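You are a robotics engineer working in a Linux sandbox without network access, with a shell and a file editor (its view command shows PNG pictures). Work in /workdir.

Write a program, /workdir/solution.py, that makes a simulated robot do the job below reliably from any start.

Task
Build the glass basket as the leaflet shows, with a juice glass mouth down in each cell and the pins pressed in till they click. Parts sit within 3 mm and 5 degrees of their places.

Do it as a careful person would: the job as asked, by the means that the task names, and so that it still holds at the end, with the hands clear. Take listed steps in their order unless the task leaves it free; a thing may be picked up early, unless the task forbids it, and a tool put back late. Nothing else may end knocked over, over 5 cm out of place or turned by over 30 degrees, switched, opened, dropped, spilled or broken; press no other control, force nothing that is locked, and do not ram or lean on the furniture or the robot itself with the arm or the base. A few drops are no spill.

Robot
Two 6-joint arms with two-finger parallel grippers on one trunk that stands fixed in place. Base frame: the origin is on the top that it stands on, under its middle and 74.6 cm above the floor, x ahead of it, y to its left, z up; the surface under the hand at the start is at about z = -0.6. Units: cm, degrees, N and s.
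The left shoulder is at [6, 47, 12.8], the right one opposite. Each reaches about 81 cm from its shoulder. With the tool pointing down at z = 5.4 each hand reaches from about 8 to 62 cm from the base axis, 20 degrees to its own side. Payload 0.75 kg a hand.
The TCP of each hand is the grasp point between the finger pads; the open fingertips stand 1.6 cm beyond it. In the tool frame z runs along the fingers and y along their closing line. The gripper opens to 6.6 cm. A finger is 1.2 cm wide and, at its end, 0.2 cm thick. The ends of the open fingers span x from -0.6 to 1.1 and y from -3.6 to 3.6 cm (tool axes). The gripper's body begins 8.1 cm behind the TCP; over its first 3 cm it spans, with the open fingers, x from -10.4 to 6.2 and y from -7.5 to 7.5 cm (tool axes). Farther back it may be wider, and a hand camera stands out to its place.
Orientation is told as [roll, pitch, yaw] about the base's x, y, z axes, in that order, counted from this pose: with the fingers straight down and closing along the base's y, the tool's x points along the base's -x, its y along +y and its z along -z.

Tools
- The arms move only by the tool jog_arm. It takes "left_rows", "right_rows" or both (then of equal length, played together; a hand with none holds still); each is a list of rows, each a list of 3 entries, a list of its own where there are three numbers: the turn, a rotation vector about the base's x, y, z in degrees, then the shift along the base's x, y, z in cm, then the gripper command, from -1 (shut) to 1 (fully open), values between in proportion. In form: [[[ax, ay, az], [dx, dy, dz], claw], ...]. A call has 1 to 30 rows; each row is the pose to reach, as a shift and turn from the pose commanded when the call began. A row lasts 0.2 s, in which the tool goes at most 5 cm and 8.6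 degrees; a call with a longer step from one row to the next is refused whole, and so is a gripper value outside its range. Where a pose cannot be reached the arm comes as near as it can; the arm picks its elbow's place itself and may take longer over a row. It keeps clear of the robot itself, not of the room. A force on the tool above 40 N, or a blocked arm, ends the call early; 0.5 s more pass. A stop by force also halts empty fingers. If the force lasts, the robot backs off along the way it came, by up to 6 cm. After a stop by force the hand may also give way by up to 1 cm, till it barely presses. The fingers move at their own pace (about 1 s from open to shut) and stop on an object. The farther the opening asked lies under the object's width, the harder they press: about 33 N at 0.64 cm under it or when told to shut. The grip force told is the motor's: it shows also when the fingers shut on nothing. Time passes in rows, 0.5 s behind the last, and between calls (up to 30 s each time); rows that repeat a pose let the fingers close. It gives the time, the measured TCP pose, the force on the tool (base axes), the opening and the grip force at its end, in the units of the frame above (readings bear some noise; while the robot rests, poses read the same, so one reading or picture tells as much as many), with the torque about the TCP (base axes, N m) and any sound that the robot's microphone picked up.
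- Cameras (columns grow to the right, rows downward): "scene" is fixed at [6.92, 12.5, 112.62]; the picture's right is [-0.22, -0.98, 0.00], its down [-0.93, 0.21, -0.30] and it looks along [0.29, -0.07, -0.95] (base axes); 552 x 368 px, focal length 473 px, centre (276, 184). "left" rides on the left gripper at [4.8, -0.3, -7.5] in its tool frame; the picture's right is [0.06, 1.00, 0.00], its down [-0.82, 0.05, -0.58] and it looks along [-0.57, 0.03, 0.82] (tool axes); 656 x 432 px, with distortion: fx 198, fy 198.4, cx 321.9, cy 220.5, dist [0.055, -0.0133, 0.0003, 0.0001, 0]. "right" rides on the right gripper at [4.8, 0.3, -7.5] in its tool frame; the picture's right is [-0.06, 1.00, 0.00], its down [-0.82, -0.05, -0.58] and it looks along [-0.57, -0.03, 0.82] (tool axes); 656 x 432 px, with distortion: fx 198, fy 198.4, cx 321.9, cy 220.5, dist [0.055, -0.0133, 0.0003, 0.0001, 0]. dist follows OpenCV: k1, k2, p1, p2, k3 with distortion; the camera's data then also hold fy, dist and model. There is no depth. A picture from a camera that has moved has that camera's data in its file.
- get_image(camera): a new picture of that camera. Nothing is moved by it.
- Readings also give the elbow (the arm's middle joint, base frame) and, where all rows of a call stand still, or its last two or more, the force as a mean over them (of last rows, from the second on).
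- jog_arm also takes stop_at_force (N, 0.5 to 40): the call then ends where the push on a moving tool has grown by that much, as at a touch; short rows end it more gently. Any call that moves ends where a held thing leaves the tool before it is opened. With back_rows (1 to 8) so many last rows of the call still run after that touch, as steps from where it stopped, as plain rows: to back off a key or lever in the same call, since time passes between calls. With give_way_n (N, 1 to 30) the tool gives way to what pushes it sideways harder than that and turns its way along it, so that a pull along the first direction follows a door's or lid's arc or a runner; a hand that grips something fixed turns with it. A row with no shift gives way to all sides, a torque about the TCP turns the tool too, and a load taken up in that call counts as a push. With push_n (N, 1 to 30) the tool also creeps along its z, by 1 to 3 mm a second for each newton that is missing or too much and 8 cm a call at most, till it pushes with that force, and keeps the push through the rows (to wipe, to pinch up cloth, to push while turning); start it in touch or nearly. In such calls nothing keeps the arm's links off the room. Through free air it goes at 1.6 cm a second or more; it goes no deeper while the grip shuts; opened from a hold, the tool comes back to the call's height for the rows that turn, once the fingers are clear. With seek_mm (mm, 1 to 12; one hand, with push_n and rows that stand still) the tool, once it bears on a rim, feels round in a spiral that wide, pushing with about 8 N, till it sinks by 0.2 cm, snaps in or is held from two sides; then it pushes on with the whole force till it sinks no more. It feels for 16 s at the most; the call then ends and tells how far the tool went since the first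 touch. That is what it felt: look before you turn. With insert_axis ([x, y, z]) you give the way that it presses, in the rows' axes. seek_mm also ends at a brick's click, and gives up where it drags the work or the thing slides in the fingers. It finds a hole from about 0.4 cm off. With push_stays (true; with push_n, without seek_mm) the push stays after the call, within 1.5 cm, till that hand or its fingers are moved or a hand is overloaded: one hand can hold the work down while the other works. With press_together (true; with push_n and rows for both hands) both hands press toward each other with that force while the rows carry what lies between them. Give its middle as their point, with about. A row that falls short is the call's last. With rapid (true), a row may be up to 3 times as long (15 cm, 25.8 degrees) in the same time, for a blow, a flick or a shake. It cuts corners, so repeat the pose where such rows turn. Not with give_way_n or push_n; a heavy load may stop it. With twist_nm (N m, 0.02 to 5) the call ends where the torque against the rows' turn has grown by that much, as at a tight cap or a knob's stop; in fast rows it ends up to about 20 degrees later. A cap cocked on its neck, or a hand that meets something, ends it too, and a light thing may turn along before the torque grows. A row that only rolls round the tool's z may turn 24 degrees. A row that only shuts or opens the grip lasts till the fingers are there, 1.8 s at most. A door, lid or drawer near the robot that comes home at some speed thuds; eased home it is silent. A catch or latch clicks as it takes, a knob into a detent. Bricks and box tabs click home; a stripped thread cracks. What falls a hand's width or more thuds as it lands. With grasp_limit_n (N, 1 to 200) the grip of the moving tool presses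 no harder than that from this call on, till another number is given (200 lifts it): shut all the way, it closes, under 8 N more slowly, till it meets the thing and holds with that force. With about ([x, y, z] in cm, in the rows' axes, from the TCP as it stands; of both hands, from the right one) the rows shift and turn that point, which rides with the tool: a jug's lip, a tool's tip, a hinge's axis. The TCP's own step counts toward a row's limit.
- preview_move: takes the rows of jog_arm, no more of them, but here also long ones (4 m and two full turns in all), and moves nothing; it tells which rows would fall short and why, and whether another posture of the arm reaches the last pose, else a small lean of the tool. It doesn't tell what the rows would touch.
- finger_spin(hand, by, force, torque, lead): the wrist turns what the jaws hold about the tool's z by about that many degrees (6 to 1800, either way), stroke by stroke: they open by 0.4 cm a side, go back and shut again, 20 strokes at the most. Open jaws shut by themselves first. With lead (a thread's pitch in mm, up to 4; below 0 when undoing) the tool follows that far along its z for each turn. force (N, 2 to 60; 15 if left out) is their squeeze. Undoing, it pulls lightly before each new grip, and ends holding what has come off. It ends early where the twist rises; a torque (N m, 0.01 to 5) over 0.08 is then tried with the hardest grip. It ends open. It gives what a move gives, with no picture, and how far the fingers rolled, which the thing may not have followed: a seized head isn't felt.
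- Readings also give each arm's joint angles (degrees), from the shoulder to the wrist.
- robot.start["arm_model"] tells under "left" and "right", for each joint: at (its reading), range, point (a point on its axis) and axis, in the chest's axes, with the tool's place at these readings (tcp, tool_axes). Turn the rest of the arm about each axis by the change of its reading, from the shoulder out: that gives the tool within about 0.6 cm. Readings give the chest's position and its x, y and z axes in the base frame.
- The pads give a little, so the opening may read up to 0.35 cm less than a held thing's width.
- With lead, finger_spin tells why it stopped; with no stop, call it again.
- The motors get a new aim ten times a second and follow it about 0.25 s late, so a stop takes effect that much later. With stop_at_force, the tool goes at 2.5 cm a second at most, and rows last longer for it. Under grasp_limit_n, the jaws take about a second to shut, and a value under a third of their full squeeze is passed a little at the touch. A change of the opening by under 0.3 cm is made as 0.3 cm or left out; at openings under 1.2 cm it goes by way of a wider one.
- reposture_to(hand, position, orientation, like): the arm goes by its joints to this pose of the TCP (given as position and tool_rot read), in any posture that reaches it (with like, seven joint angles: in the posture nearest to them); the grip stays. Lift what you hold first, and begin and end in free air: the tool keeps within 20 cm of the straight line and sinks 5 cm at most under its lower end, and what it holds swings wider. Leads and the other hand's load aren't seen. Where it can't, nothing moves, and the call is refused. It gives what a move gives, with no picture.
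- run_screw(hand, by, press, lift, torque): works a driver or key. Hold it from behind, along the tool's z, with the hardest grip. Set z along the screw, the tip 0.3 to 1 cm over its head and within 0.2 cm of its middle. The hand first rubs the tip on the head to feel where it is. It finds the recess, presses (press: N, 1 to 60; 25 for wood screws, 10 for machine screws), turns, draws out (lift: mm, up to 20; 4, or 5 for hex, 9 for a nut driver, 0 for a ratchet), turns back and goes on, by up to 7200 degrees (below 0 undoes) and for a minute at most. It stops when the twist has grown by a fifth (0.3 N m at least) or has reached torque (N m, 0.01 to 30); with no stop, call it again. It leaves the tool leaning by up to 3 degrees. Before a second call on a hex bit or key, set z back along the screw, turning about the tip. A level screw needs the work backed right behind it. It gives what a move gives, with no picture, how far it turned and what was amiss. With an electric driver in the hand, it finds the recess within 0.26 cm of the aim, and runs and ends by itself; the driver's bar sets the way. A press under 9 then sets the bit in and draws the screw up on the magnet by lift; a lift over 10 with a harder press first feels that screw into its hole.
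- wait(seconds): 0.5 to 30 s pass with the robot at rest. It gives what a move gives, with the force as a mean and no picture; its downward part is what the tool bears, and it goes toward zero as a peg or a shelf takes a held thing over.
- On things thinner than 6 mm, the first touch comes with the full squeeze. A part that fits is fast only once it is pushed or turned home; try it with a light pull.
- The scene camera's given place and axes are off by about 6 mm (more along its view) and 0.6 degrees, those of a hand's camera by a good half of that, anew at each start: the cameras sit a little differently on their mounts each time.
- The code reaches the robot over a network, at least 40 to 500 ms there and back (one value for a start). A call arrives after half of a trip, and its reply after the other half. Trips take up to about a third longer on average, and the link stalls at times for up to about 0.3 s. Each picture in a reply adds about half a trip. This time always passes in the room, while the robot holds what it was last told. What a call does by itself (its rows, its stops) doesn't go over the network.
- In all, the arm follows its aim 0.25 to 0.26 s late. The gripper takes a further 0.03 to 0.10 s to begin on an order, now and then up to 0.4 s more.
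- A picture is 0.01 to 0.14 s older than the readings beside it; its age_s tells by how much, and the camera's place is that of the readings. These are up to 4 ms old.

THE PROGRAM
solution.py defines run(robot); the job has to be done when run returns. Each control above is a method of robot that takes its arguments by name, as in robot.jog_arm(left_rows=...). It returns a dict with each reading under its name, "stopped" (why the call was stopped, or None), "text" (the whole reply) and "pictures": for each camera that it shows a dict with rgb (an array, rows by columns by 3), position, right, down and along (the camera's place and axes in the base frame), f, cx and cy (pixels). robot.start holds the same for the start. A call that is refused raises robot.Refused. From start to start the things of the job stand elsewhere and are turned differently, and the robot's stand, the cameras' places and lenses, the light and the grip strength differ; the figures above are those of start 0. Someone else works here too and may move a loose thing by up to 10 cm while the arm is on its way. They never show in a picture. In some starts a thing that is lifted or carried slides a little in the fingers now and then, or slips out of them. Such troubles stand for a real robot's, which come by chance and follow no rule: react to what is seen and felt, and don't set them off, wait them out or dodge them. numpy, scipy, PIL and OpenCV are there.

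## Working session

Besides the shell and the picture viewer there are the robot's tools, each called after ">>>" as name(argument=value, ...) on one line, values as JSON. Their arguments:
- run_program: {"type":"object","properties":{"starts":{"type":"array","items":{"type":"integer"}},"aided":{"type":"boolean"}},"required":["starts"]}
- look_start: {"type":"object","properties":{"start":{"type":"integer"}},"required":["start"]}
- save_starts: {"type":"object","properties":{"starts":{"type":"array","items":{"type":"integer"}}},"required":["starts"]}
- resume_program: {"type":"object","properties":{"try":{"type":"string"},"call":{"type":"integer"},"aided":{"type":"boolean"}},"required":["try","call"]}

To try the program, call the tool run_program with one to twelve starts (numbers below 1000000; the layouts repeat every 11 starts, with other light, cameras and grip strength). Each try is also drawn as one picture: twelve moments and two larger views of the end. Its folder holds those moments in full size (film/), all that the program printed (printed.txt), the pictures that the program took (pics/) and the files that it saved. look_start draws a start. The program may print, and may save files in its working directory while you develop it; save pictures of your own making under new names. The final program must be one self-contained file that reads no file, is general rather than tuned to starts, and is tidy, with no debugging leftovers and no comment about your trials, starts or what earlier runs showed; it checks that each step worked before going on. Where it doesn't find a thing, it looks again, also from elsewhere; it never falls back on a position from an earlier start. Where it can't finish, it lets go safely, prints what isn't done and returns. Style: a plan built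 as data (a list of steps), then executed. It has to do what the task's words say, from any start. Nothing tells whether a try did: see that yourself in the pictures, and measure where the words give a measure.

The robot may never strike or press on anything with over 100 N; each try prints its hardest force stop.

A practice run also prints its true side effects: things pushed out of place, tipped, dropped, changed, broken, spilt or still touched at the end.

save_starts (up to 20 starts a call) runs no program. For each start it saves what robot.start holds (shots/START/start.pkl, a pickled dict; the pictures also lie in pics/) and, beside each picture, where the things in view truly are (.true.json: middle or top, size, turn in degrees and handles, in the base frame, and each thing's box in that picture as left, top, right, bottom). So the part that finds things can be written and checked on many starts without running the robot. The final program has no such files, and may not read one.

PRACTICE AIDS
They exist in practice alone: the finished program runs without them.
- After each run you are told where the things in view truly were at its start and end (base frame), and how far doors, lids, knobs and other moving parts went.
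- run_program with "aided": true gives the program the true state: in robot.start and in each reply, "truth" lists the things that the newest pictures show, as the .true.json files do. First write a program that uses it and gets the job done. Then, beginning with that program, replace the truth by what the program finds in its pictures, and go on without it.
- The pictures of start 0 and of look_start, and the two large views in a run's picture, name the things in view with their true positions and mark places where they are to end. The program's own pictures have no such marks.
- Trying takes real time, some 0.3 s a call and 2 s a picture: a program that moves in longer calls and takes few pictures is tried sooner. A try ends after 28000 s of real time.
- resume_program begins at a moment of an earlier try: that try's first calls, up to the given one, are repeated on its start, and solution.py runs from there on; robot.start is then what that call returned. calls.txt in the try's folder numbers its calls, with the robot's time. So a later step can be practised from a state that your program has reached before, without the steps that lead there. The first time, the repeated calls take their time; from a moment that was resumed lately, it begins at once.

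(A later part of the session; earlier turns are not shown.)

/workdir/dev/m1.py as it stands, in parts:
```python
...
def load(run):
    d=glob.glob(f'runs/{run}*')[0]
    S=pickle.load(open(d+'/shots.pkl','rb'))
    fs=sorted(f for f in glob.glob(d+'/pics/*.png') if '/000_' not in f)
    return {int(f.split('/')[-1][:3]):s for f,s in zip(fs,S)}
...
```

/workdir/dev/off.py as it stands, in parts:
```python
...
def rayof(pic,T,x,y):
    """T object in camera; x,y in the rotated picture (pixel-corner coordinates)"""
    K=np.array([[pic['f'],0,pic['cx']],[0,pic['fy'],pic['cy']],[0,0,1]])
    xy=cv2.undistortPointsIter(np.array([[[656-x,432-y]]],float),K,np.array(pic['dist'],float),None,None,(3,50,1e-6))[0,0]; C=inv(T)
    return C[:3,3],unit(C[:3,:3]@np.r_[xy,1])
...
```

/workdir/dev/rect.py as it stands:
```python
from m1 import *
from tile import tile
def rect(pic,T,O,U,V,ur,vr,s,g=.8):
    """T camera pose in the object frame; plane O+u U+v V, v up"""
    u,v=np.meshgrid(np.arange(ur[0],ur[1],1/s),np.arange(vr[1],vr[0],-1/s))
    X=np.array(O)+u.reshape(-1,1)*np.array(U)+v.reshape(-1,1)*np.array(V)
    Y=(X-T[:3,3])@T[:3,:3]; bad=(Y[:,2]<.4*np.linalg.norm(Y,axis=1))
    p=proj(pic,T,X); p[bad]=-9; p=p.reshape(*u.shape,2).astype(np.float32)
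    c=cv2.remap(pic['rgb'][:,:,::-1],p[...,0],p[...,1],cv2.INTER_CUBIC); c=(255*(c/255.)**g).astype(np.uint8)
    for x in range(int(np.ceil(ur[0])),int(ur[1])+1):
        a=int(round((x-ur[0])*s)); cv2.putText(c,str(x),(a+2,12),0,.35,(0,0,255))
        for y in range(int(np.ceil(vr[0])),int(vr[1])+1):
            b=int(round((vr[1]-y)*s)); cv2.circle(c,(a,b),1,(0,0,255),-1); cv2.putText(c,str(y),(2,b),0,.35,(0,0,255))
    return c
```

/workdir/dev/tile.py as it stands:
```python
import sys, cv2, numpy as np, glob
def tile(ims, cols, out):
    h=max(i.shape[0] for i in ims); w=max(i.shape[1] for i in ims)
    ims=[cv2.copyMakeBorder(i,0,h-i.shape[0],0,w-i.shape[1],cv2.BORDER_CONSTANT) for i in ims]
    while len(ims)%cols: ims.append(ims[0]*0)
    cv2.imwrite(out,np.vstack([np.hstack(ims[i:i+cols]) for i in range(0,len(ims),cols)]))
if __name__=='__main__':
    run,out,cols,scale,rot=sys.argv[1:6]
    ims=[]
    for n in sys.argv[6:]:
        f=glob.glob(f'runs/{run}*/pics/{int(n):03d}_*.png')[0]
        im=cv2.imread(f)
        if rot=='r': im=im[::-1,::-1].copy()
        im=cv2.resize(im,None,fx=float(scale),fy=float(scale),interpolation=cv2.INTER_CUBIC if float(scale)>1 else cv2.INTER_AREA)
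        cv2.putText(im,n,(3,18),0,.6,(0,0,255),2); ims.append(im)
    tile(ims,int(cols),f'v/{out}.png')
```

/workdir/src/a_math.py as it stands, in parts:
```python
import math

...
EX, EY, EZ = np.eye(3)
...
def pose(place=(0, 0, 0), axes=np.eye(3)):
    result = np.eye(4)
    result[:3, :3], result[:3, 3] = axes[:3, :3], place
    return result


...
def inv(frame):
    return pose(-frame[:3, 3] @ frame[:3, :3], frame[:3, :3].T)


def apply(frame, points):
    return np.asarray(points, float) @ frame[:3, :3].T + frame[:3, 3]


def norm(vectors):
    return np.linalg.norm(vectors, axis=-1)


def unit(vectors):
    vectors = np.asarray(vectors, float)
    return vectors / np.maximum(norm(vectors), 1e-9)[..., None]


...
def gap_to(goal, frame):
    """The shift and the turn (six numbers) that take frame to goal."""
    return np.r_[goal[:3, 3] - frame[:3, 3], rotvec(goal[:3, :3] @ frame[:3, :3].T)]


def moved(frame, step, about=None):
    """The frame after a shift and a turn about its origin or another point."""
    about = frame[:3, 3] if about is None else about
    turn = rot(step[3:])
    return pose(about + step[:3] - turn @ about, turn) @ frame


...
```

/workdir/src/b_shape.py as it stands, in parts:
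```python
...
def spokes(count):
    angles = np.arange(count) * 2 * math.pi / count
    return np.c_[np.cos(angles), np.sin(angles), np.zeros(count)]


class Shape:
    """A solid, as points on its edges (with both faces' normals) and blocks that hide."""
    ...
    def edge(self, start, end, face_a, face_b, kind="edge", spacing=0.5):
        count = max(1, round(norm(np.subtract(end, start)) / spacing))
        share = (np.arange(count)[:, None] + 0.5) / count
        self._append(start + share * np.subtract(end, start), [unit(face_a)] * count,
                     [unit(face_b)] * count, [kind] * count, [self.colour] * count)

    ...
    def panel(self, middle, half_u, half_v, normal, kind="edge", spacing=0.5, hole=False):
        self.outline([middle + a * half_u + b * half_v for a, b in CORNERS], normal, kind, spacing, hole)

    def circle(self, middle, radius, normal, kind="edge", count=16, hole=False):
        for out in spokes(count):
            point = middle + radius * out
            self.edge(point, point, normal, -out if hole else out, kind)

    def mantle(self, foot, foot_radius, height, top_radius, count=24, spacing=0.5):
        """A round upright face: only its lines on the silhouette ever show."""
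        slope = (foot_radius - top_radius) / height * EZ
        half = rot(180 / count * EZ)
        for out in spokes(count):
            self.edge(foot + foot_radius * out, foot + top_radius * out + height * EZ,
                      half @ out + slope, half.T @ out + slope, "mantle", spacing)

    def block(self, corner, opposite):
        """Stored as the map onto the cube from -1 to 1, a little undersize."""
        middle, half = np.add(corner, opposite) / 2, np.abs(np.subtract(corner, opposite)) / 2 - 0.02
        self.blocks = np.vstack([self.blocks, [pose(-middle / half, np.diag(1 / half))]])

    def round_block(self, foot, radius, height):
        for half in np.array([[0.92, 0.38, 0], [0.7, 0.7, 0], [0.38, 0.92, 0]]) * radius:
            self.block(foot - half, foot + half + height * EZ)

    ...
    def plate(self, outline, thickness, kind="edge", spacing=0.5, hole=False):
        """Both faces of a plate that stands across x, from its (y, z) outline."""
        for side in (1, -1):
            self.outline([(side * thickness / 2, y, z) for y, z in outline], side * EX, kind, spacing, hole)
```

View /workdir/v/a.png

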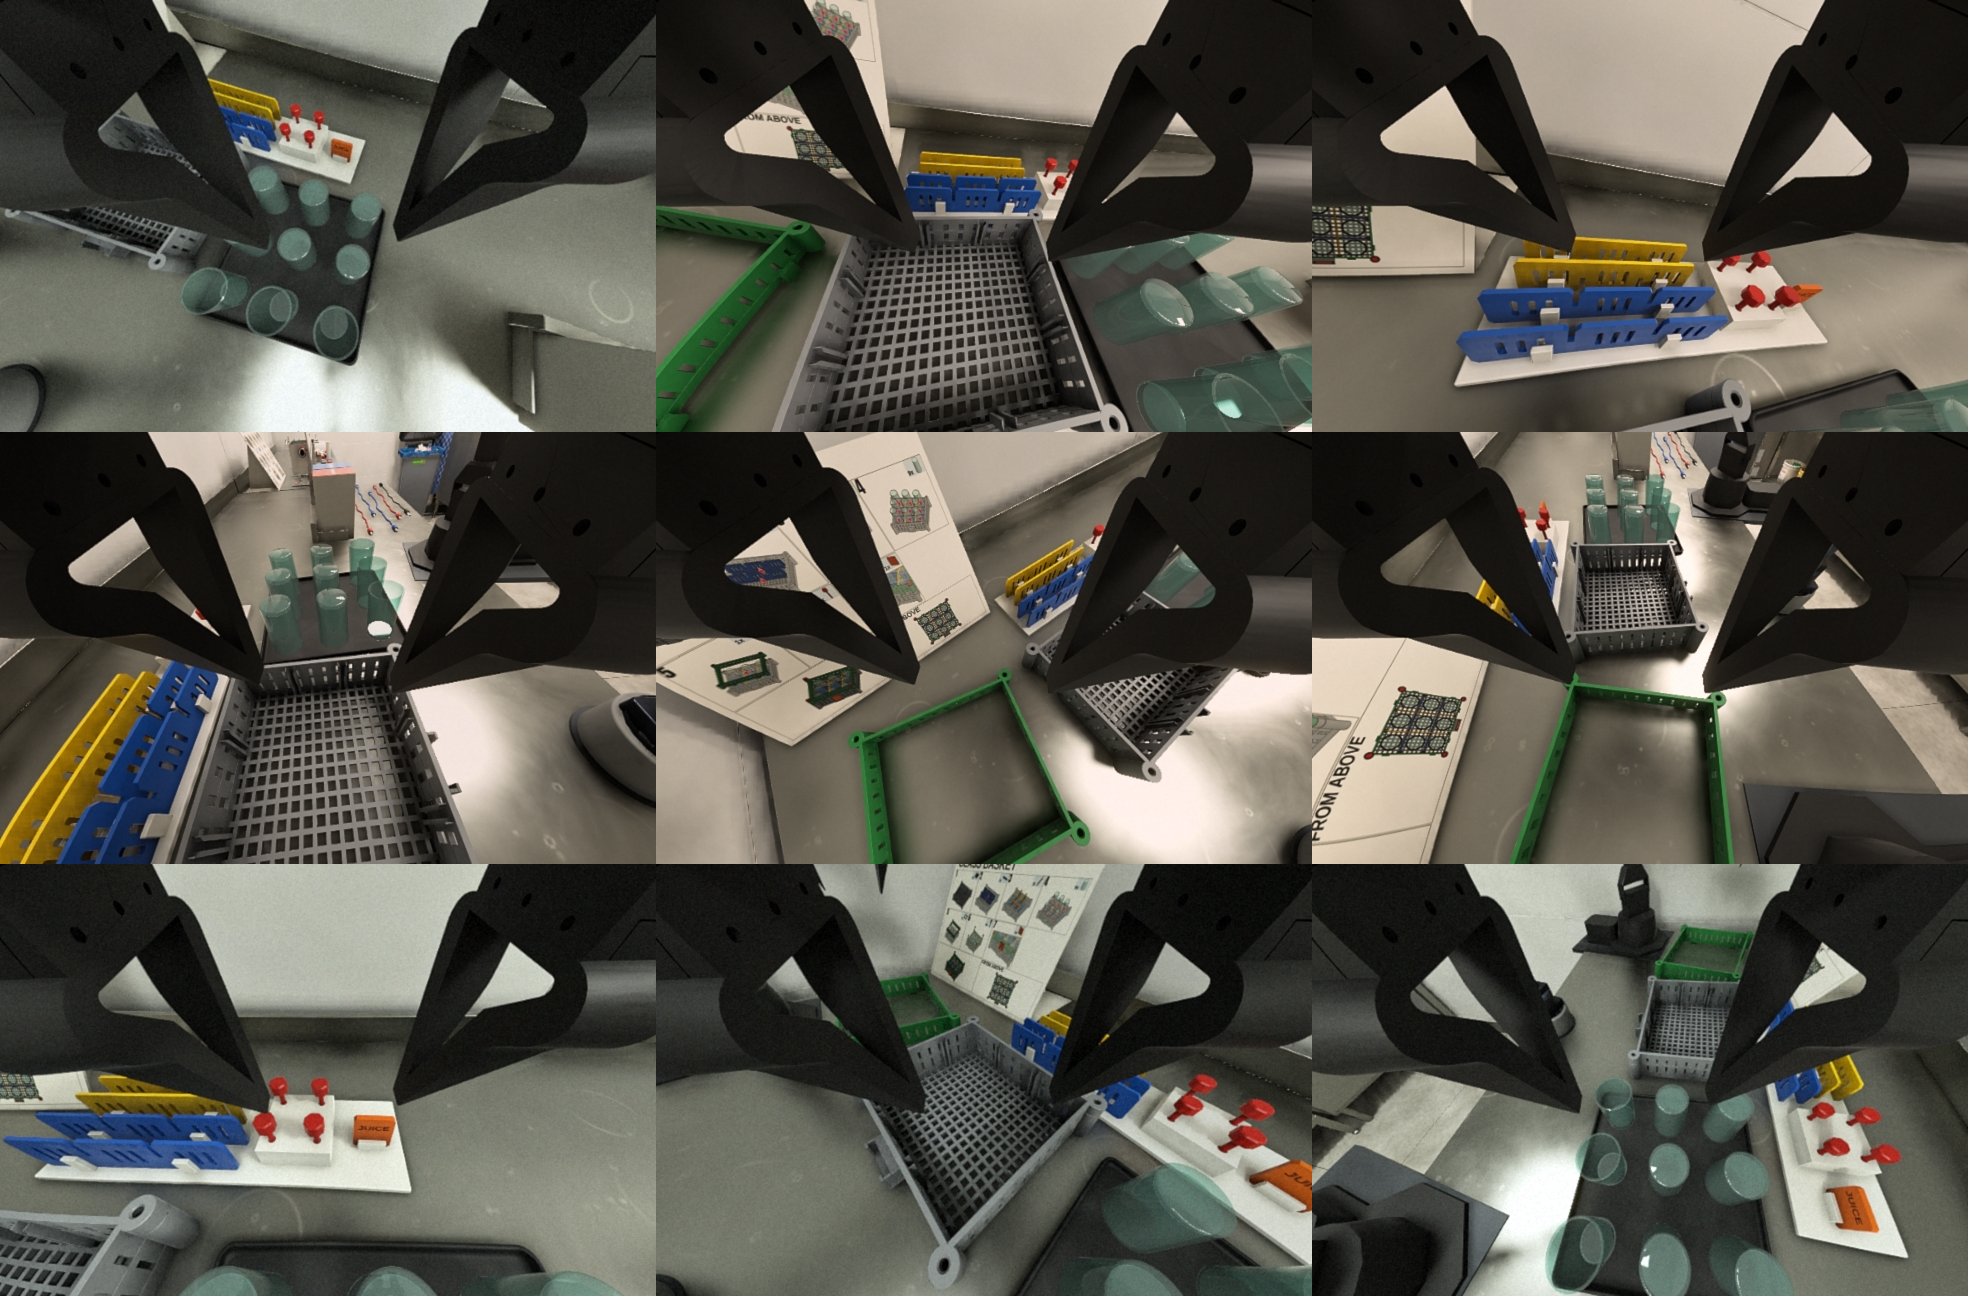

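```bash
cd /workdir && rm -f v/a.png && cat > /tmp/a.py <<'E'
import sys; sys.path.insert(0,'dev')
from off import *
S=load('005')
ims=[]
for k in (71,93,97,100):
    print(k,S[k]['hand'],S[k]['read'][S[k]['hand']+'_finger_gap'])
    im=(255*(S[k]['pic']['rgb'][::-1,::-1,::-1]/255)**.6).astype(np.uint8); im=cv2.resize(im,None,fx=1.5,fy=1.5,interpolation=cv2.INTER_CUBIC); ims.append(im)
tile(ims,2,'v/a.png')
E
python3 /tmp/a.py; python3 dev/m7.py | head -12
```

```text
71 right 6.61
93 right 6.61
97 right 3.29
100 left 3.29
tool [0.142 0.113 0.156 1.037 0.89  0.372] [32.66 -0.1  -4.61 49.68 -0.02  0.67 33.53 30.07  5.85 -0.89] 
 [[-0.08  0.    0.09 -0.31 -2.1   4.   -0.21 -0.13  0.16  0.    0.   -0.   -0.    0.   -0.   -0.   -0.    0.  ]
 [-0.07 -0.03  0.31 -0.06  1.27 -0.75  0.21  0.13 -0.16  0.    0.    0.    0.    0.    0.    0.    0.    0.  ]]
joint [0.072 0.048 0.088 0.312 0.278 0.153] [32.6  -1.12 -5.22 49.61 -1.18 -0.04 34.11 29.13  4.96 -0.68] 
 [[-1.03 -0.08 -0.2   0.15 -2.5   3.64  0.    0.   -0.    0.   -0.   -0.02 -0.05 -0.    0.    0.   -0.    0.  ]
 [-0.99  0.01  0.27  0.14  1.35 -1.13  0.   -0.   -0.   -0.    0.    0.02  0.05  0.    0.    0.    0.    0.  ]]
sag [0.064 0.05  0.089 0.294 0.29  0.145] [32.63 -1.11 -5.22 49.66 -1.17 -0.04 34.15 29.15  4.96 -0.72] 
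 [[-1.    0.07 -0.32  0.17 -2.5   3.68 -0.08  0.11 -0.49 -0.35 -0.   -0.01 -0.05  0.    0.    0.   -0.    0.  ]
 [-1.    0.31  0.26  0.13  1.43 -1.15 -0.19 -0.08 -0.17 -0.51  0.    0.01  0.05  0.    0.    0.    0.    0.  ]]
all [0.061 0.047 0.08  0.159 0.151 0.118] [32.61 -1.04 -5.09 49.65 -1.08  0.12 34.06 29.2   5.15 -0.7 ] 
 [[-0.82 -0.29 -0.02 -0.31 -2.41  3.84  0.13 -0.09  0.24  0.1  -0.    0.04 -0.02 -0.04 -0.04  0.1  -0.64 -0.14]
 [-0.89  0.13  0.73  0.17  1.35 -1.19 -0.02 -0.61 -0.33 -0.54  0.   -0.04  0.02 -0.07 -0.02  0.02  0.06  0.25]]
```

View /workdir/v/a.png

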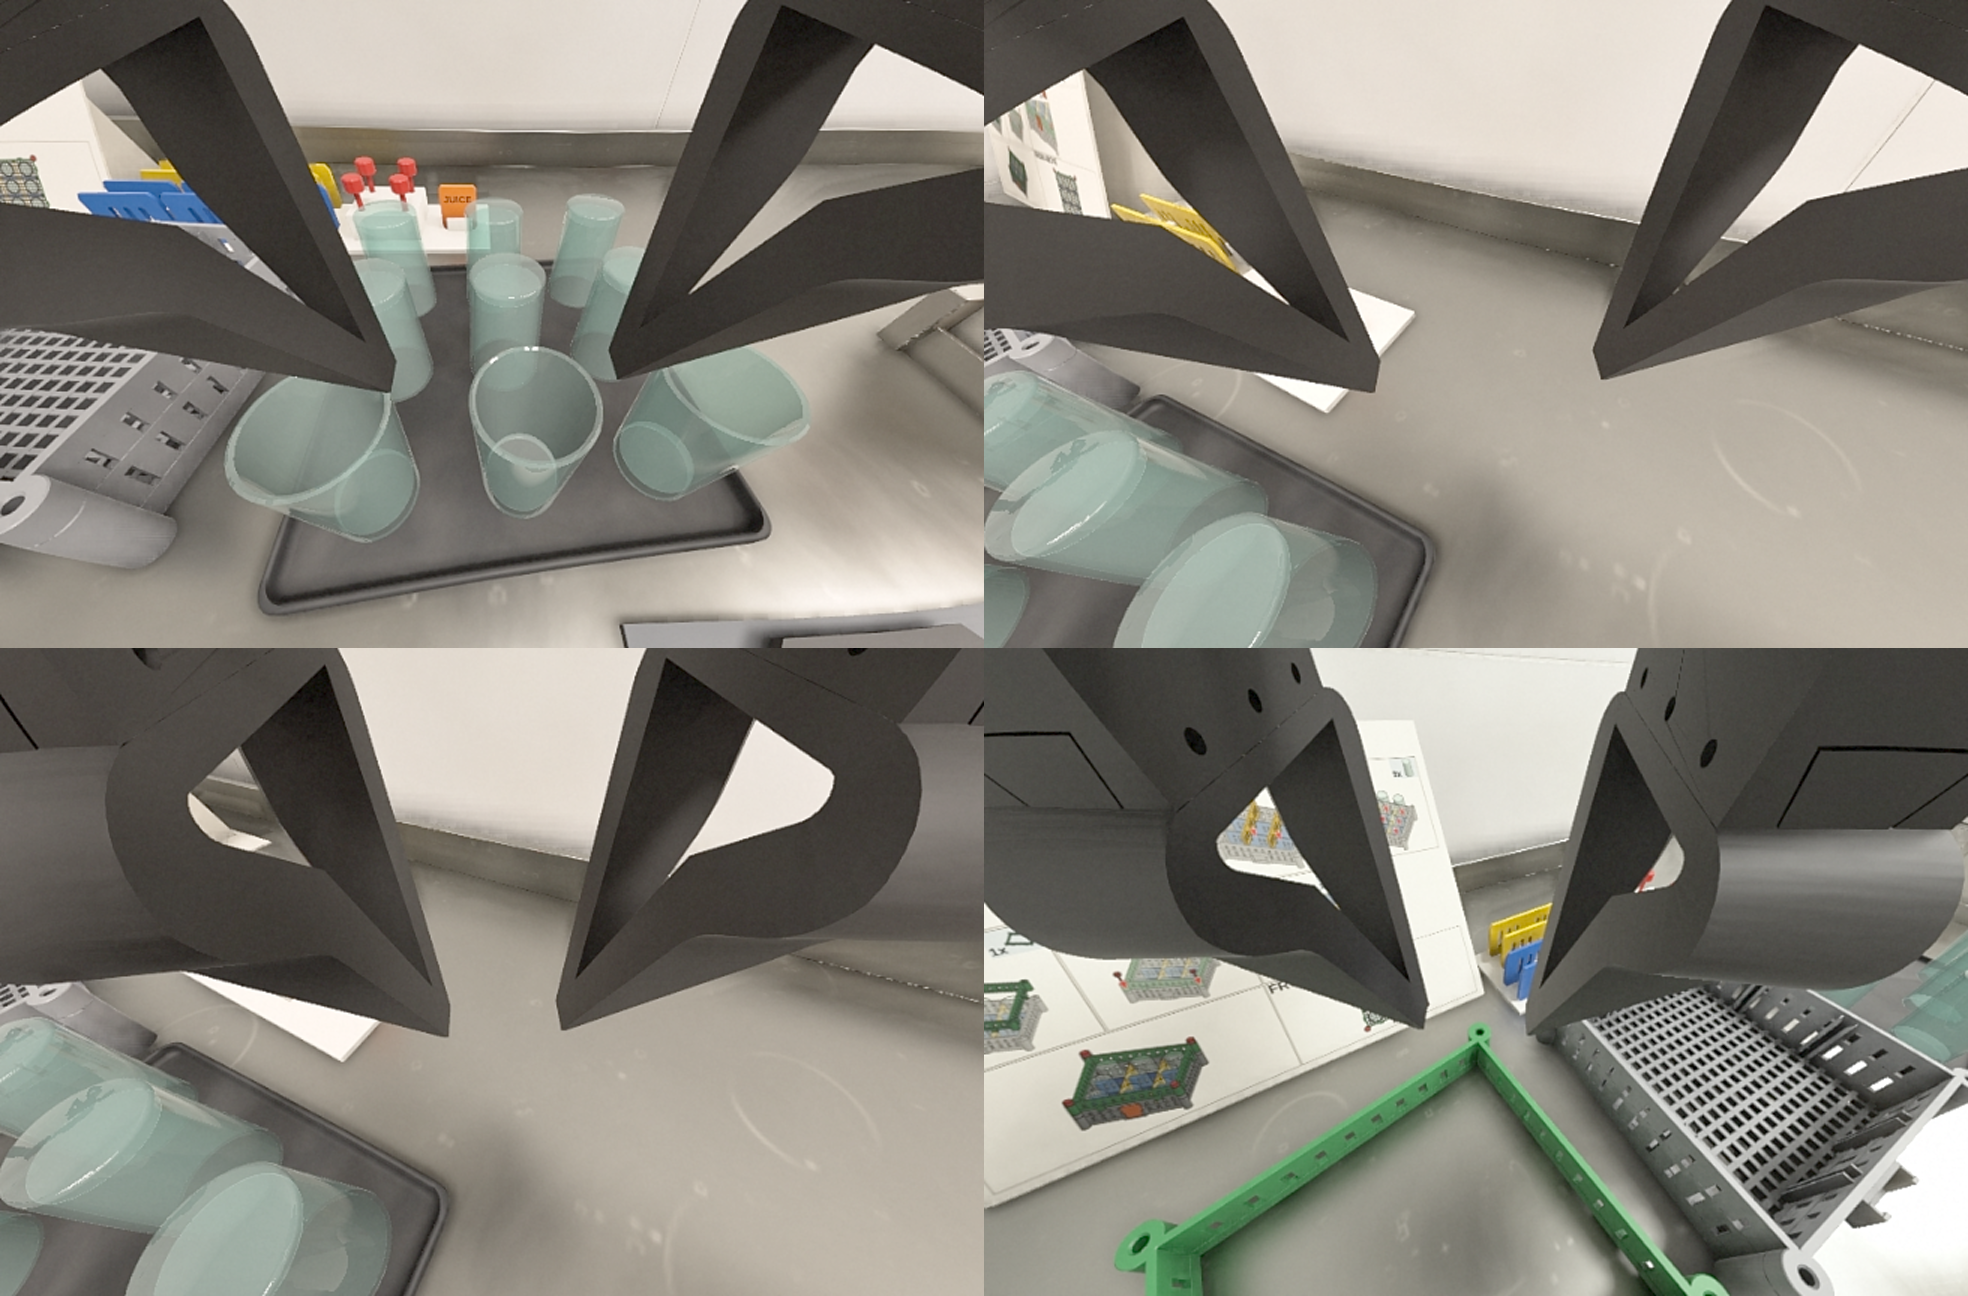

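```bash
cd /workdir && cat > /tmp/a.py <<'E'
import sys; sys.path.insert(0,'dev')
from off import *
S=load('005'); M=pickle.load(open('dev/mount0.pkl','rb'))
print({h:inv(M[h])[:3,3] for h in M})
org={93:(984,0),97:(0,648),100:(984,648)}
def ray(k,x,y):
    x,y=(np.array([x,y])-org[k])/1.5; h=S[k]['hand']; o,d=rayof(S[k]['pic'],M[h],x,y); g=S[k]['read'][h+'_finger_gap']
    s=1 if x<328 else -1; o=o*[1,s,1]-[0,g/2,0]; return o,d*[1,s,1]
def tr(*obs):
    A=np.zeros((3,3));b=np.zeros(3); R=[ray(*o) for o in obs]
    for o,d in R: m=np.eye(3)-np.outer(d,d); A+=m; b+=m@o
    p=np.linalg.solve(A,b); return p.round(2),round(float(max(norm(np.cross(p-o,d)) for o,d in R)),2)
print('bulge',tr((97,332,956),(97,692,938),(93,1174,315),(93,1826,282),(100,1299,951),(100,1610,966)))
print('hole top',tr((97,326,668),(97,667,660),(93,1186,18),(93,1767,6),(100,1334,720),(100,1616,725)))
print('hole tip',tr((97,430,985),(97,581,977),(93,1347,338),(93,1626,327),(100,1407,981),(100,1543,987)))
print('hole side',tr((97,308,868),(97,690,857),(93,1158,222),(93,1810,201),(100,1312,884),(100,1613,896)))
print('hole far',tr((97,238,748),(97,753,720),(93,1086,70),(93,1858,44),(100,1268,788)))
print('hole round',tr((97,188,802),(97,834,775),(100,1216,842),(100,1686,862)))
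print('knuckle',tr((97,106,802),(97,920,778),(100,1166,848),(100,1719,865)))
for o in ((97,0,982),(97,185,973),(97,826,943),(97,983,940),(100,1215,958),(100,1130,957),(100,1040,932),(100,984,890),(100,1675,983),(100,1810,990),(100,1900,965),(100,1955,905),(100,1958,850),(93,984,330),(93,1060,330)):
    p,d=ray(*o); print(o,[(p+d*(z-p[2])/d[2]).round(2) for z in (-2,-4,-5.5)])
E
python3 /tmp/a.py
```

```text
{'right': array([ 4.287,  0.292, -6.69 ]), 'left': array([ 4.61 , -0.446, -7.459])}
bulge (array([ 2.02,  0.56, -3.87]), 0.19)
hole top (array([-1.56,  0.68, -5.59]), 0.07)
hole tip (array([ 0.17,  0.3 , -0.17]), 0.06)
hole side (array([ 1.09,  0.66, -4.36]), 0.13)
hole far (array([-0.47,  1.58, -5.21]), 0.27)
hole round (array([ 1.98,  0.67, -5.61]), 0.04)
knuckle (array([ 2.43,  0.68, -5.84]), 0.08)
(97, 0, 982) [array([ 0.82,  7.39, -2.  ]), array([ 2.3 ,  3.66, -4.  ]), array([ 3.41,  0.87, -5.5 ])]
(97, 185, 973) [array([ 0.81,  4.26, -2.  ]), array([ 2.29,  1.86, -4.  ]), array([ 3.4 ,  0.07, -5.5 ])]
(97, 826, 943) [array([ 0.81,  4.57, -2.  ]), array([ 2.29,  1.8 , -4.  ]), array([ 3.41, -0.29, -5.5 ])]
(97, 983, 940) [array([ 0.92,  7.56, -2.  ]), array([ 2.36,  3.51, -4.  ]), array([ 3.43,  0.47, -5.5 ])]
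(100, 1215, 958) [array([ 0.94,  3.97, -2.  ]), array([ 2.28,  1.75, -4.  ]), array([ 3.29,  0.08, -5.5 ])]
(100, 1130, 957) [array([ 1.02,  5.71, -2.  ]), array([ 2.33,  2.85, -4.  ]), array([ 3.32,  0.71, -5.5 ])]
(100, 1040, 932) [array([ 0.46,  8.14, -2.  ]), array([ 1.98,  4.39, -4.  ]), array([ 3.12,  1.58, -5.5 ])]
(100, 984, 890) [array([-0.77, 10.75, -2.  ]), array([ 1.2 ,  6.05, -4.  ]), array([ 2.68,  2.52, -5.5 ])]
(100, 1675, 983) [array([ 1.  ,  2.71, -2.  ]), array([ 2.32,  1.28, -4.  ]), array([ 3.31,  0.2 , -5.5 ])]
(100, 1810, 990) [array([ 1.01,  5.35, -2.  ]), array([ 2.33,  2.95, -4.  ]), array([ 3.32,  1.15, -5.5 ])]
(100, 1900, 965) [array([ 0.25,  7.59, -2.  ]), array([ 1.84,  4.37, -4.  ]), array([ 3.04,  1.95, -5.5 ])]
(100, 1955, 905) [array([-1.75, 10.29, -2.  ]), array([ 0.58,  6.08, -4.  ]), array([ 2.33,  2.92, -5.5 ])]
(100, 1958, 850) [array([-4.15, 12.26, -2.  ]), array([-0.94,  7.33, -4.  ]), array([ 1.47,  3.63, -5.5 ])]
(93, 984, 330) [array([ 0.73,  5.8 , -2.  ]), array([ 2.25,  2.04, -4.  ]), array([ 3.39, -0.78, -5.5 ])]
(93, 1060, 330) [array([ 0.81,  4.42, -2.  ]), array([ 2.29,  1.25, -4.  ]), array([ 3.41, -1.13, -5.5 ])]
```

```bash
cd /workdir && cat > src/c_parts.py <<'E'


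# ---------------------------------------------------------------- parts
# A part's origin is the middle of its top as it stands in the finished basket,
# with x pointing away from the tag's pocket. The rack's origin is on the table.

INNER = np.array([9.8, 11.3, 0.0])
POST = np.array([10.6, 12.1, 0.0])
GROOVE = np.array([3.33, 3.83, 0.0])
SIDES = ((EX, EY), (-EX, EY), (EY, EX), (-EY, EX))
WALL, FLOOR, BASKET_HEIGHT, FRAME_HEIGHT, TAB_LENGTH = 0.5, -6.4, 7.0, 4.1, 0.85
DIVIDER_HEIGHT, DIVIDER_THICKNESS = 5.6, 0.4
GLASS_HEIGHT, GLASS_BASE, GLASS_MOUTH, TRAY_FLOOR = 9.5, 2.1, 2.6, 0.35
PIN_HEIGHT, PIN_HEAD, HEAD_RADIUS, SHAFT_RADIUS = 6.8, 1.32, 1.03, 0.31
TAG_HEIGHT, TAG_HALF, TAG_THICKNESS = 5.4, 2.18, 0.6
POCKET = np.array([-11.72, 0.0, -5.1])
RACK_FLOOR, RACK_PITCH, PIN_PITCH = 0.8, 3.0, 5.0
PIN_BLOCK = np.array([4.47, -17.5, 3.97])
TAG_STAND = np.array([3.49, -26.18, RACK_FLOOR])


def walls_shape(colour, height, slot_rows):
    shape = Shape(colour)
    shape.panel(0 * EZ, INNER * EX, INNER * EY, EZ, "rim", 0.4, hole=True)
    for out, along in SIDES:
        inside, outside, half = out * INNER, out * (INNER + WALL), along * INNER
        shape.edge(outside - 0.97 * half, outside + 0.97 * half, EZ, out, "rim", 0.4)
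        shape.block(inside - half - height * EZ, outside + half)
        for share in np.arange(10) - 4.5:
            for top, bottom in slot_rows:
                middle = share * along * (0.1733 * INNER + 0.116) + (top + bottom) / 2 * EZ
                for face, normal in ((outside, out), (inside, -out)):
                    shape.panel(face + middle, 0.25 * along, (top - bottom) / 2 * EZ, normal, "slot", 0.8, hole=True)
    for a, b in CORNERS:
        top = POST * (a, b, 0)
        shape.circle(top, 1.1, EZ, "post", 24)
        shape.circle(top, 0.36, EZ, "post", 12, hole=True)
        shape.round_block(top - height * EZ, 1.1, height)
    return shape


def basket_shape():
    shape = walls_shape("grey", BASKET_HEIGHT, ((-1.14, -2.68), (-3.33, -5.42)))
    for x in (np.arange(14) - 6.5) * 1.3:
        for y in (np.arange(16) - 7.5) * 1.3:
            shape.panel(np.array([x, y, FLOOR]), 0.425 * EX, 0.425 * EY, EZ, "grid", 1, hole=True)
    for out, along in SIDES:
        for middle in (out * INNER + along * GROOVE, out * INNER - along * GROOVE):
            shape.block(middle - 0.6 * along + FLOOR * EZ, middle + 0.6 * along - 0.55 * out - 0.5 * EZ)
    shape.block((-12.4, -2.55, -5.45), (-10.3, 2.55, -2.8))
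    return shape


def frame_shape():
    shape = walls_shape("green", FRAME_HEIGHT, ((-1.22, -3.12),))
    foot = -FRAME_HEIGHT * EZ
    shape.panel(foot, INNER * EX, INNER * EY, -EZ, "rim", 0.4, hole=True)
    for out, along in SIDES:
        outside, half = out * (INNER + WALL), 0.97 * along * INNER
        shape.edge(foot + outside - half, foot + outside + half, -EZ, out, "rim", 0.4)
        for middle in (outside + 6.6 * along, outside - 6.6 * along):
            shape.box(middle - 0.9 * along - 3.06 * EZ, middle + 0.9 * along + 0.47 * out + foot - TAB_LENGTH * EZ)
    for a, b in CORNERS:
        shape.circle(foot + POST * (a, b, 0), 1.1, -EZ, "post", 24)
        shape.mantle(foot + POST * (a, b, 0), 1.1, FRAME_HEIGHT, 1.1)
    return shape


def slab_shape(colour, half, height, thickness, chamfer, notches=()):
    """An upright plate with chamfered corners, and notches in its top edge."""
    shape = Shape(colour)
    end = [(half - chamfer, -height), (half, chamfer - height), (half, -chamfer), (half - chamfer, 0)]
    shape.plate(end + list(notches) + [(-y, z) for y, z in end[::-1]], thickness, spacing=0.35)
    shape.block((-thickness / 2, -half, chamfer - height), (thickness / 2, half, -chamfer))
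    shape.block((-thickness / 2, chamfer - half, -height), (thickness / 2, half - chamfer, 0))
    return shape


def divider_shape(colour, half, slot):
    middle = -DIVIDER_HEIGHT / 2
    notch = ((0.68, 0), (0.28, -0.68), (0.28, middle), (-0.28, middle), (-0.28, -0.68), (-0.68, 0))
    shape = slab_shape(colour, half, DIVIDER_HEIGHT, DIVIDER_THICKNESS, 0.48,
                       [(at + y, z) for at in (slot, -slot) for y, z in notch])
    for cell in np.array([-1, 0, 1]) * (2 * half + 0.2) / 3:
        for y in (cell - 1.4, cell, cell + 1.4):
            shape.plate([(y + 0.3 * a, middle + 1.4 * b) for a, b in CORNERS], DIVIDER_THICKNESS, "slot", 0.9, hole=True)
    return shape


def glass_shape():
    shape = Shape("glass")
    mouth = -GLASS_HEIGHT * EZ
    shape.circle(0 * EZ, GLASS_BASE, EZ, "base", 36)
    shape.circle(mouth, GLASS_MOUTH, -EZ, "mouth", 36)
    shape.mantle(mouth, GLASS_MOUTH, GLASS_HEIGHT, GLASS_BASE, 36)
    shape.round_block(mouth, GLASS_BASE, GLASS_HEIGHT)
    shape.round_block(mouth, (GLASS_BASE + GLASS_MOUTH) / 2, 0.45 * GLASS_HEIGHT)
    return shape


def pin_shape():
    shape = Shape("red")
    shape.circle(0 * EZ, HEAD_RADIUS - 0.08, EZ)
    shape.circle(-PIN_HEAD * EZ, HEAD_RADIUS - 0.08, -EZ)
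    shape.mantle((0.15 - PIN_HEAD) * EZ, HEAD_RADIUS, PIN_HEAD - 0.3, HEAD_RADIUS, spacing=0.3)
    shape.mantle((0.5 - PIN_HEIGHT) * EZ, SHAFT_RADIUS, PIN_HEIGHT - PIN_HEAD - 0.5, SHAFT_RADIUS, spacing=0.3)
    shape.round_block(-PIN_HEAD * EZ, HEAD_RADIUS - 0.08, PIN_HEAD)
    return shape


def rack_shape():
    shape = Shape("white")
    shape.panel(np.array([4.4, -8.98, RACK_FLOOR]), 6.0 * EX, 20.92 * EY, EZ, "plate", 1)
    for x in np.arange(4) * RACK_PITCH:
        for a, b in CORNERS:
            shape.box((x + 0.3 * a, 5.22 * b, RACK_FLOOR), (x + 0.76 * a, 6.78 * b, 3.56))
    shape.colour = "grey"
    shape.box(PIN_BLOCK + (4, 4, 0), PIN_BLOCK - (4, 4, PIN_BLOCK[2] - RACK_FLOOR))
    shape.block(TAG_STAND - (0.7, 1.5, 0), TAG_STAND + (0.7, 1.5, 1.5))
    return shape


def fingertips_shape(gap):
    shape = Shape("dark")
    for side in (1, -1):
        near, far = np.array([[0.86, side * gap / 2, 1.6], [-0.09, side * gap / 2, 1.6]])
        back, slope = near + 0.22 * side * EY, np.array([0.226, 0.36 * side, -1])
        shape.edge(near, far, -side * EY, EZ, spacing=0.12)
        shape.edge(far, far - (0.672, 0, 4), -side * EY, (-1, 0, 0.168), spacing=0.15)
        shape.edge(back + 0.3 * slope, back + 3 * slope, (1, 0, 0.226), (0, side, 0.36), spacing=0.12)
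    return shape
E
cat > src/d_vision.py <<'E'


# ---------------------------------------------------------------- seeing

REPEATING = ("slot", "grid")
FINGER_OUTLINE = np.array([[-4, 0.3, -6.3], [-1.3, 0, -5.5], [-0.09, 0, 1.6], [0.86, 0, 1.6], [0.86, 0.22, 1.6],
                           [2.1, 2.15, -3.75], [2.3, 4.0, -4], [2.3, 6.5, -4], [-3, 9, -5.5]])
Fit = namedtuple("Fit", "score count pose step information")


def sample(image, pixels):
    grid = pixels.astype(np.float32).reshape(len(pixels), -1, 2)
    return cv2.remap(image, grid, None, cv2.INTER_LINEAR).reshape(pixels.shape[:-1])


def hidden(points, eye, blocks):
    start = blocks[:, :3, :3] @ eye + blocks[:, :3, 3]
    rays = ((points - eye) @ blocks[:, :3, :3].reshape(-1, 3).T).reshape(len(points), len(blocks), 3) + 1e-9
    middle, half = -start / rays, 1 / np.abs(rays)
    enter, leave = (middle - half).max(2), (middle + half).min(2)
    return ((enter < leave) & (enter < 1) & (enter > 0)).any(1)


class View:
    """A hand camera's picture; it holds for as long as that hand rests."""

    def __init__(self, picture, hand):
        self.hand = hand
        self.focal = np.array([picture["f"], picture["fy"]])
        self.centre = np.array([picture["cx"], picture["cy"]]) - 0.5
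        self.dist = picture["dist"][:4]
        rgb = cv2.GaussianBlur(picture["rgb"].astype(np.float32), (0, 0), 0.6)
        fingers = np.zeros(rgb.shape[:2], np.uint8)
        for side in (1, -1):
            outline = (FINGER_OUTLINE + hand.gap / 2 * EY) * (1, side, 1)
            cv2.fillPoly(fingers, [self.pixels(apply(hand.pose, outline)).round().astype(np.int32)], 1)
        self.clear = 1 - cv2.dilate(fingers, np.ones((7, 7))).astype(np.float32)
        plain = rgb[::4, ::4][(fingers[::4, ::4] == 0) & (rgb[::4, ::4].max(2) < 245)] + 1
        self.rgb = rgb / np.median(plain / plain.mean(1, keepdims=True), axis=0)
        self.maps = {}

    def map(self, colour):
        """How much each pixel has of a colour."""
        if colour not in self.maps:
            r, g, b = np.moveaxis(self.rgb, -1, 0) / 130
            self.maps[colour] = {
                "grey": lambda: np.sqrt(1.1 * (r + g + b)),
                "dark": lambda: -np.log(np.maximum(r, g) + 0.06) / 2,
                "white": lambda: np.minimum(r, b),
                "blue": lambda: b - (r + g) / 2,
                "yellow": lambda: np.minimum(r, 1.3 * g) - b,
                "green": lambda: g - (r + b) / 2,
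                "red": lambda: r - (g + b) / 2,
                "orange": lambda: r - b,
                "glass": lambda: 1.5 * (g + b) - 3 * r}[colour]()
        return self.maps[colour]

    def pixels(self, points):
        camera = self.hand.camera
        points = (points - camera[:3, 3]) @ camera[:3, :3]
        x, y = np.moveaxis(points[..., :2] / np.maximum(points[..., 2:], 0.4 * norm(points)[..., None]), -1, 0)
        k1, k2, p1, p2 = self.dist
        r2 = x * x + y * y
        scale = 1 + r2 * (k1 + k2 * r2) + 2 * (p1 * y + p2 * x)
        return np.stack([x * scale + p2 * r2, y * scale + p1 * r2], -1) * self.focal + self.centre

    def edges(self, shape, frame, fine=True, most=1200):
        """The shape's edge points in view: index, pixel, outward direction, on silhouette, lit from above."""
        camera = inv(frame) @ self.hand.camera
        back = unit(camera[:3, 3] - shape.points)
        shows_a, shows_b = (shape.face_a * back).sum(1) > 0, (shape.face_b * back).sum(1) > 0
        shown = (shows_a != shows_b) | (shows_a & (shape.kinds != "mantle"))
        shown &= (back @ camera[:3, 2] < -0.41) & (fine | ~np.isin(shape.kinds, REPEATING))
        index = np.flatnonzero(shown)
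        if len(index):
            index = index[sample(self.clear, self.pixels(apply(frame, shape.points[index]))) > 0.99]
        if len(index) > most:
            index = index[np.linspace(0, len(index) - 1, most).astype(int)]
        index = index[~hidden(shape.points[index], camera[:3, 3], shape.blocks)]
        points, silhouette = apply(frame, shape.points[index]), shows_a[index] != shows_b[index]
        a, b = shape.face_a[index] @ frame[:3, :3].T, shape.face_b[index] @ frame[:3, :3].T
        swap = b[:, 2:] > a[:, 2:]
        a, b = np.where(swap, b, a), np.where(swap, a, b)
        pixels = self.pixels(points)
        across = unit(self.pixels(points + 0.01 * unit(np.cross(a, b))) - pixels)[:, ::-1] * (1, -1)
        outward = self.pixels(points + 0.01 * np.where(silhouette[:, None], a + b, b - a)) - pixels
        across *= np.sign((outward * across).sum(1))[:, None]
        return index, pixels, across, silhouette, (a[:, 2] > 0.6) & np.where(swap[:, 0], shows_b[index], shows_a[index])

    def contrast(self, fall, colours, silhouette, lit):
        """How much edge points look as they should, given how a map falls across each."""
        grey = fall(self.map("grey"))
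        strength = np.maximum(grey, -np.where(lit, 0.3 * silhouette, 1)[:, None] * grey)
        for colour in set(colours) - {"grey"}:
            mixed = np.maximum(fall(self.map(colour)), 0) * silhouette[:, None]
            mixed += strength * (lit * (1 - 0.5 * silhouette))[:, None]
            strength[colours == colour] = mixed[colours == colour]
        return strength

    def measure(self, shape, frame, reach):
        """Where the shape's edges truly run, sought up to reach pixels to both sides."""
        index, pixels, across, silhouette, lit = self.edges(shape, frame, fine=reach <= 3)
        if not len(index):
            return index, pixels, across, np.zeros(0)
        steps = np.arange(-reach - 1.5, reach + 1.6, 0.5)
        lines, aside = pixels[:, None] + steps[:, None] * across[:, None], across[:, None, ::-1] * (0.8, -0.8)

        def fall(image):
            profile = sample(image, lines + aside) + sample(image, lines - aside)
            return (profile[:, :-4] - profile[:, 4:]) / 2

        strength = self.contrast(fall, shape.colours[index], silhouette, lit) * (sample(self.clear, lines[:, 2:-2]) > 0.5)
        before, here, after, steps = strength[:, :-2], strength[:, 1:-1], strength[:, 2:], steps[3:-3]
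        merit = ((here >= before) & (here > after)) * np.minimum(here, 0.25) * np.exp(-1.4 * (steps / reach) ** 2)
        best = np.arange(len(index)), merit.argmax(1)
        weight = np.clip((here[best] - 0.03) / 0.15, 0, 1) * (merit[best] > 0)
        offset = steps[best[1]] + 0.25 * (after - before)[best] / np.maximum(2 * here - before - after, 1e-6)[best]
        return index, pixels + (offset * (weight > 0))[:, None] * across, across, weight

    def search(self, shape, guesses, span, most=6):
        """Poses on the guesses' level, up to span to their sides, where the outline meets edges."""
        turns, slopes, found = spokes(12)[:, :2], {}, []
        for colour in set(shape.colours):
            image = cv2.GaussianBlur(self.map(colour), (0, 0), 0.8)
            rise = np.stack([cv2.Sobel(image, -1, 1, 0), cv2.Sobel(image, -1, 0, 1)], -1)
            met = (cv2.dilate(np.clip(-rise @ turn / 0.6 - 0.15, 0, 1) * self.clear, np.ones((5, 5))) for turn in turns)
            slopes[colour] = np.stack([np.pad(np.where(self.clear, cv2.GaussianBlur(layer, (0, 0), 1.5), 0.2), 1,
                                              constant_values=0.2) for layer in met])
        near, far = np.arange(-2.75, 3, 0.5), 6.0 * np.arange(-round(span / 6), round(span / 6) + 1)
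        shifts = np.array(list(product(near, near, [0])))
        for guess, x, y in product(guesses, far, far):
            frame = pose((x, y, 0)) @ guess
            index, _, across, silhouette, lit = self.edges(shape, frame, fine=False, most=200)
            useful = np.where(shape.colours[index] == "grey", lit, silhouette)
            index, turn = index[useful], (across[useful] @ turns.T).argmax(1)
            pixels = self.pixels(apply(frame, shape.points[index]) + shifts[:, None]) + 1.5
            column, row = np.moveaxis(np.clip(pixels, 0, np.add(self.clear.shape[::-1], 1)).astype(int), -1, 0)
            total = np.zeros(len(shifts))
            for colour in slopes:
                own = shape.colours[index] == colour
                total += slopes[colour][turn[own], row[:, own], column[:, own]].sum(1)
            found.append((total.max() / (len(index) + 15), pose(shifts[total.argmax()]) @ frame))
        chosen = []
        for _, frame in sorted(found, key=lambda entry: -entry[0]):
            if len(chosen) < most and all(norm(gap_to(frame, other) / (1.5, 1.5, 1.5, 9, 9, 9)) > 1 for other in chosen):
                chosen.append(frame)
        return chosen


def fit(views, shape, prior, covariance, start=None, reaches=(8, 6, 4, 4, 3, 2, 2)):
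    """Draw a shape onto its edges in the pictures, held to the prior pose by its covariance."""
    step, stiffness = gap_to(prior if start is None else start, prior), np.linalg.inv(covariance)
    for reach in reaches:
        found = [view.measure(shape, moved(prior, step), reach) for view in views]
        index, weight = (np.concatenate([entry[k] for entry in found]) for k in (0, 3))
        if len(index) < 6:
            return Fit(0.0, len(index), prior, np.zeros(6), np.zeros((6, 6)))
        for _ in range(3):
            frame, miss, slope = moved(prior, step), [], []
            for view, (own, targets, across, _) in zip(views, found):
                points = apply(frame, shape.points[own])
                offsets = ((view.pixels(points + 0.01 * np.eye(4, 3)[:, None]) - targets) * across).sum(2)
                pull = (offsets[:3] - offsets[3]).T * 100
                miss.append(-offsets[3])
                slope.append(np.c_[pull, np.radians(np.cross(points - frame[:3, 3], pull))])
            miss, slope = np.concatenate(miss), np.vstack(slope)
            trust = weight / (1 + (4 * miss / reach) ** 2) * min(1, 150 / len(miss)) * (4 / reach) ** 2
            information = slope.T @ (slope * trust[:, None])
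            step = step + np.linalg.solve(information + stiffness, slope.T @ (trust * miss) - stiffness @ step)
    good, kinds = np.minimum(1, 2 * weight) * np.exp(-miss ** 2), shape.kinds[index]
    counts = np.unique(kinds, return_inverse=True, return_counts=True)
    return Fit(np.average(good, weights=np.minimum(1, 60 / counts[2][counts[1]])), len(index), moved(prior, step), step, information)
E
git init -q 2>/dev/null; mv src/d_arm.py src/e_arm.py; sed -i 's/^import math$/import math\nfrom collections import namedtuple\nfrom itertools import product/' src/a_math.py; cat runs/007_start1/calls.txt | head -30; python3 -c "
import pickle
d=pickle.load(open('shots/1/start.pkl','rb')); print(d.keys()); print(d['arm_model']); print(d['text'][:1500])"
```

```text
1 2.2 s jog_arm
2 2.2 s get_image
3 3.9 s jog_arm
4 4.0 s get_image
5 6.4 s jog_arm
6 6.5 s get_image
7 11.1 s jog_arm
8 11.2 s get_image
9 14.8 s jog_arm
10 14.9 s get_image
11 18.8 s jog_arm
12 18.8 s get_image
13 21.9 s jog_arm
14 21.9 s get_image
15 25.0 s jog_arm
16 25.1 s get_image
17 28.1 s jog_arm
18 28.2 s get_image
19 30.8 s jog_arm
20 31.6 s jog_arm
21 32.4 s jog_arm
22 33.2 s jog_arm
23 34.0 s jog_arm
24 34.8 s jog_arm
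25 35.5 s jog_arm
26 36.3 s jog_arm
27 37.1 s jog_arm
28 38.1 s jog_arm
29 38.9 s jog_arm
30 39.7 s jog_arm
dict_keys(['stopped', 'text', 't', 'left_position', 'left_tool_rot', 'left_ft_force', 'left_wrist_torque', 'left_finger_gap', 'left_finger_force', 'left_joint angles', 'left_elbow', 'right_position', 'right_tool_rot', 'right_ft_force', 'right_wrist_torque', 'right_finger_gap', 'right_finger_force', 'right_joint angles', 'right_elbow', 'chest position', 'chest axes', 'pictures', 'arm_model'])
{'left': {'at': [53.86, 27.89, 0.01, 47.07, 0.05, 106.17, 53.55], 'range': [[-175.0, 175.0], [-104.0, 70.0], [0.0, 0.0], [2.0, 178.0], [-175.0, 175.0], [-105.0, 126.0], [-175.0, 175.0]], 'point': [[6.0, 47.0, -4.8], [6.0, 47.0, 0.0], [6.0, 47.0, 0.0], [17.38, 31.41, 23.73], [28.77, 15.81, 28.92], [34.47, 8.01, 31.51], [34.34, 8.18, 21.04]], 'axis': [[0.0, 0.0, -1.0], [0.8076, 0.5897, 0.0], [0.0, 0.0, 0.0], [0.8076, 0.5897, 0.0], [-0.5695, 0.78, -0.2594], [0.8078, 0.5895, -0.0008], [0.0124, -0.0156, 0.9998]], 'slides': [False, False, False, False, False, False, False], 'tcp': [34.23, 8.33, 11.54], 'tool_axes': [[-0.9999, 0.0049, 0.0117], [0.0051, 0.9999, 0.0155], [-0.0116, 0.0156, -0.9998]]}, 'right': {'at': [40.76, 7.43, 0.0, 81.45, -0.02, 92.19, 40.48], 'range': [[-175.0, 175.0], [-104.0, 70.0], [0.0, 0.0], [2.0, 178.0], [-175.0, 175.0], [-105.0, 126.0], [-175.0, 175.0]], 'point': [[6.0, -47.0, -4.8], [6.0, -47.0, 0.0], [6.0, -47.0, 0.0], [13.41, -40.61, 28.98], [28.56, -27.55, 29.37], [36.13, -21.03, 29.57], [35.98, -21.16, 19.09]], 'axis': [[0.0, 0.0, 1.0], [-0.6529, 0.7574, 0.0], [0.0, 0.0, 0.0], [-0.6529, 0.7574, 0.0], [0.7573, 0.6528, 0.0195], [-0.6529, 0.7574, -0.0003], [-0.0139, -0.0124, -0.9998]], 'slides': [False, False, False, False, False, False, False], 'tcp': [35.86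, -21.27, 9.6], 'tool_axes': [[-0.9999, -0.004, 0.0132], [-0.0042, 0.9999, -0.0123], [-0.0131, -0.0124, -0.9998]]}}
t: 0.0
left_position: [34.22, 8.34, 24.35]
left_tool_rot: [0.9, 0.7, -0.3]
left_ft_force: [-0.9, 0.0, 0.7]
left_wrist_torque: [0.01, 0.0, -0.04]
left_finger_gap: 6.61
left_finger_force: 0.1
left_joint angles: [53.9, 27.9, 0.0, 47.1, 0.1, 106.2, 53.5]
left_elbow: [17.4, 31.4, 36.52]
right_position: [35.86, -21.29, 22.41]
right_tool_rot: [-0.7, 0.8, 0.2]
right_ft_force: [0.1, 0.6, -0.3]
right_wrist_torque: [0.0, 0.0, -0.01]
right_finger_gap: 6.61
right_finger_force: 0.0
right_joint angles: [40.8, 7.4, 0.0, 81.4, 0.0, 92.2, 40.5]
right_elbow: [13.41, -40.59, 41.8]
chest position: [-0.02, 0.03, 12.81]
chest axes: [[1.0, -0.0002, 0.0], [0.0002, 1.0, 0.0], [0.0, 0.0, 1.0]]
```

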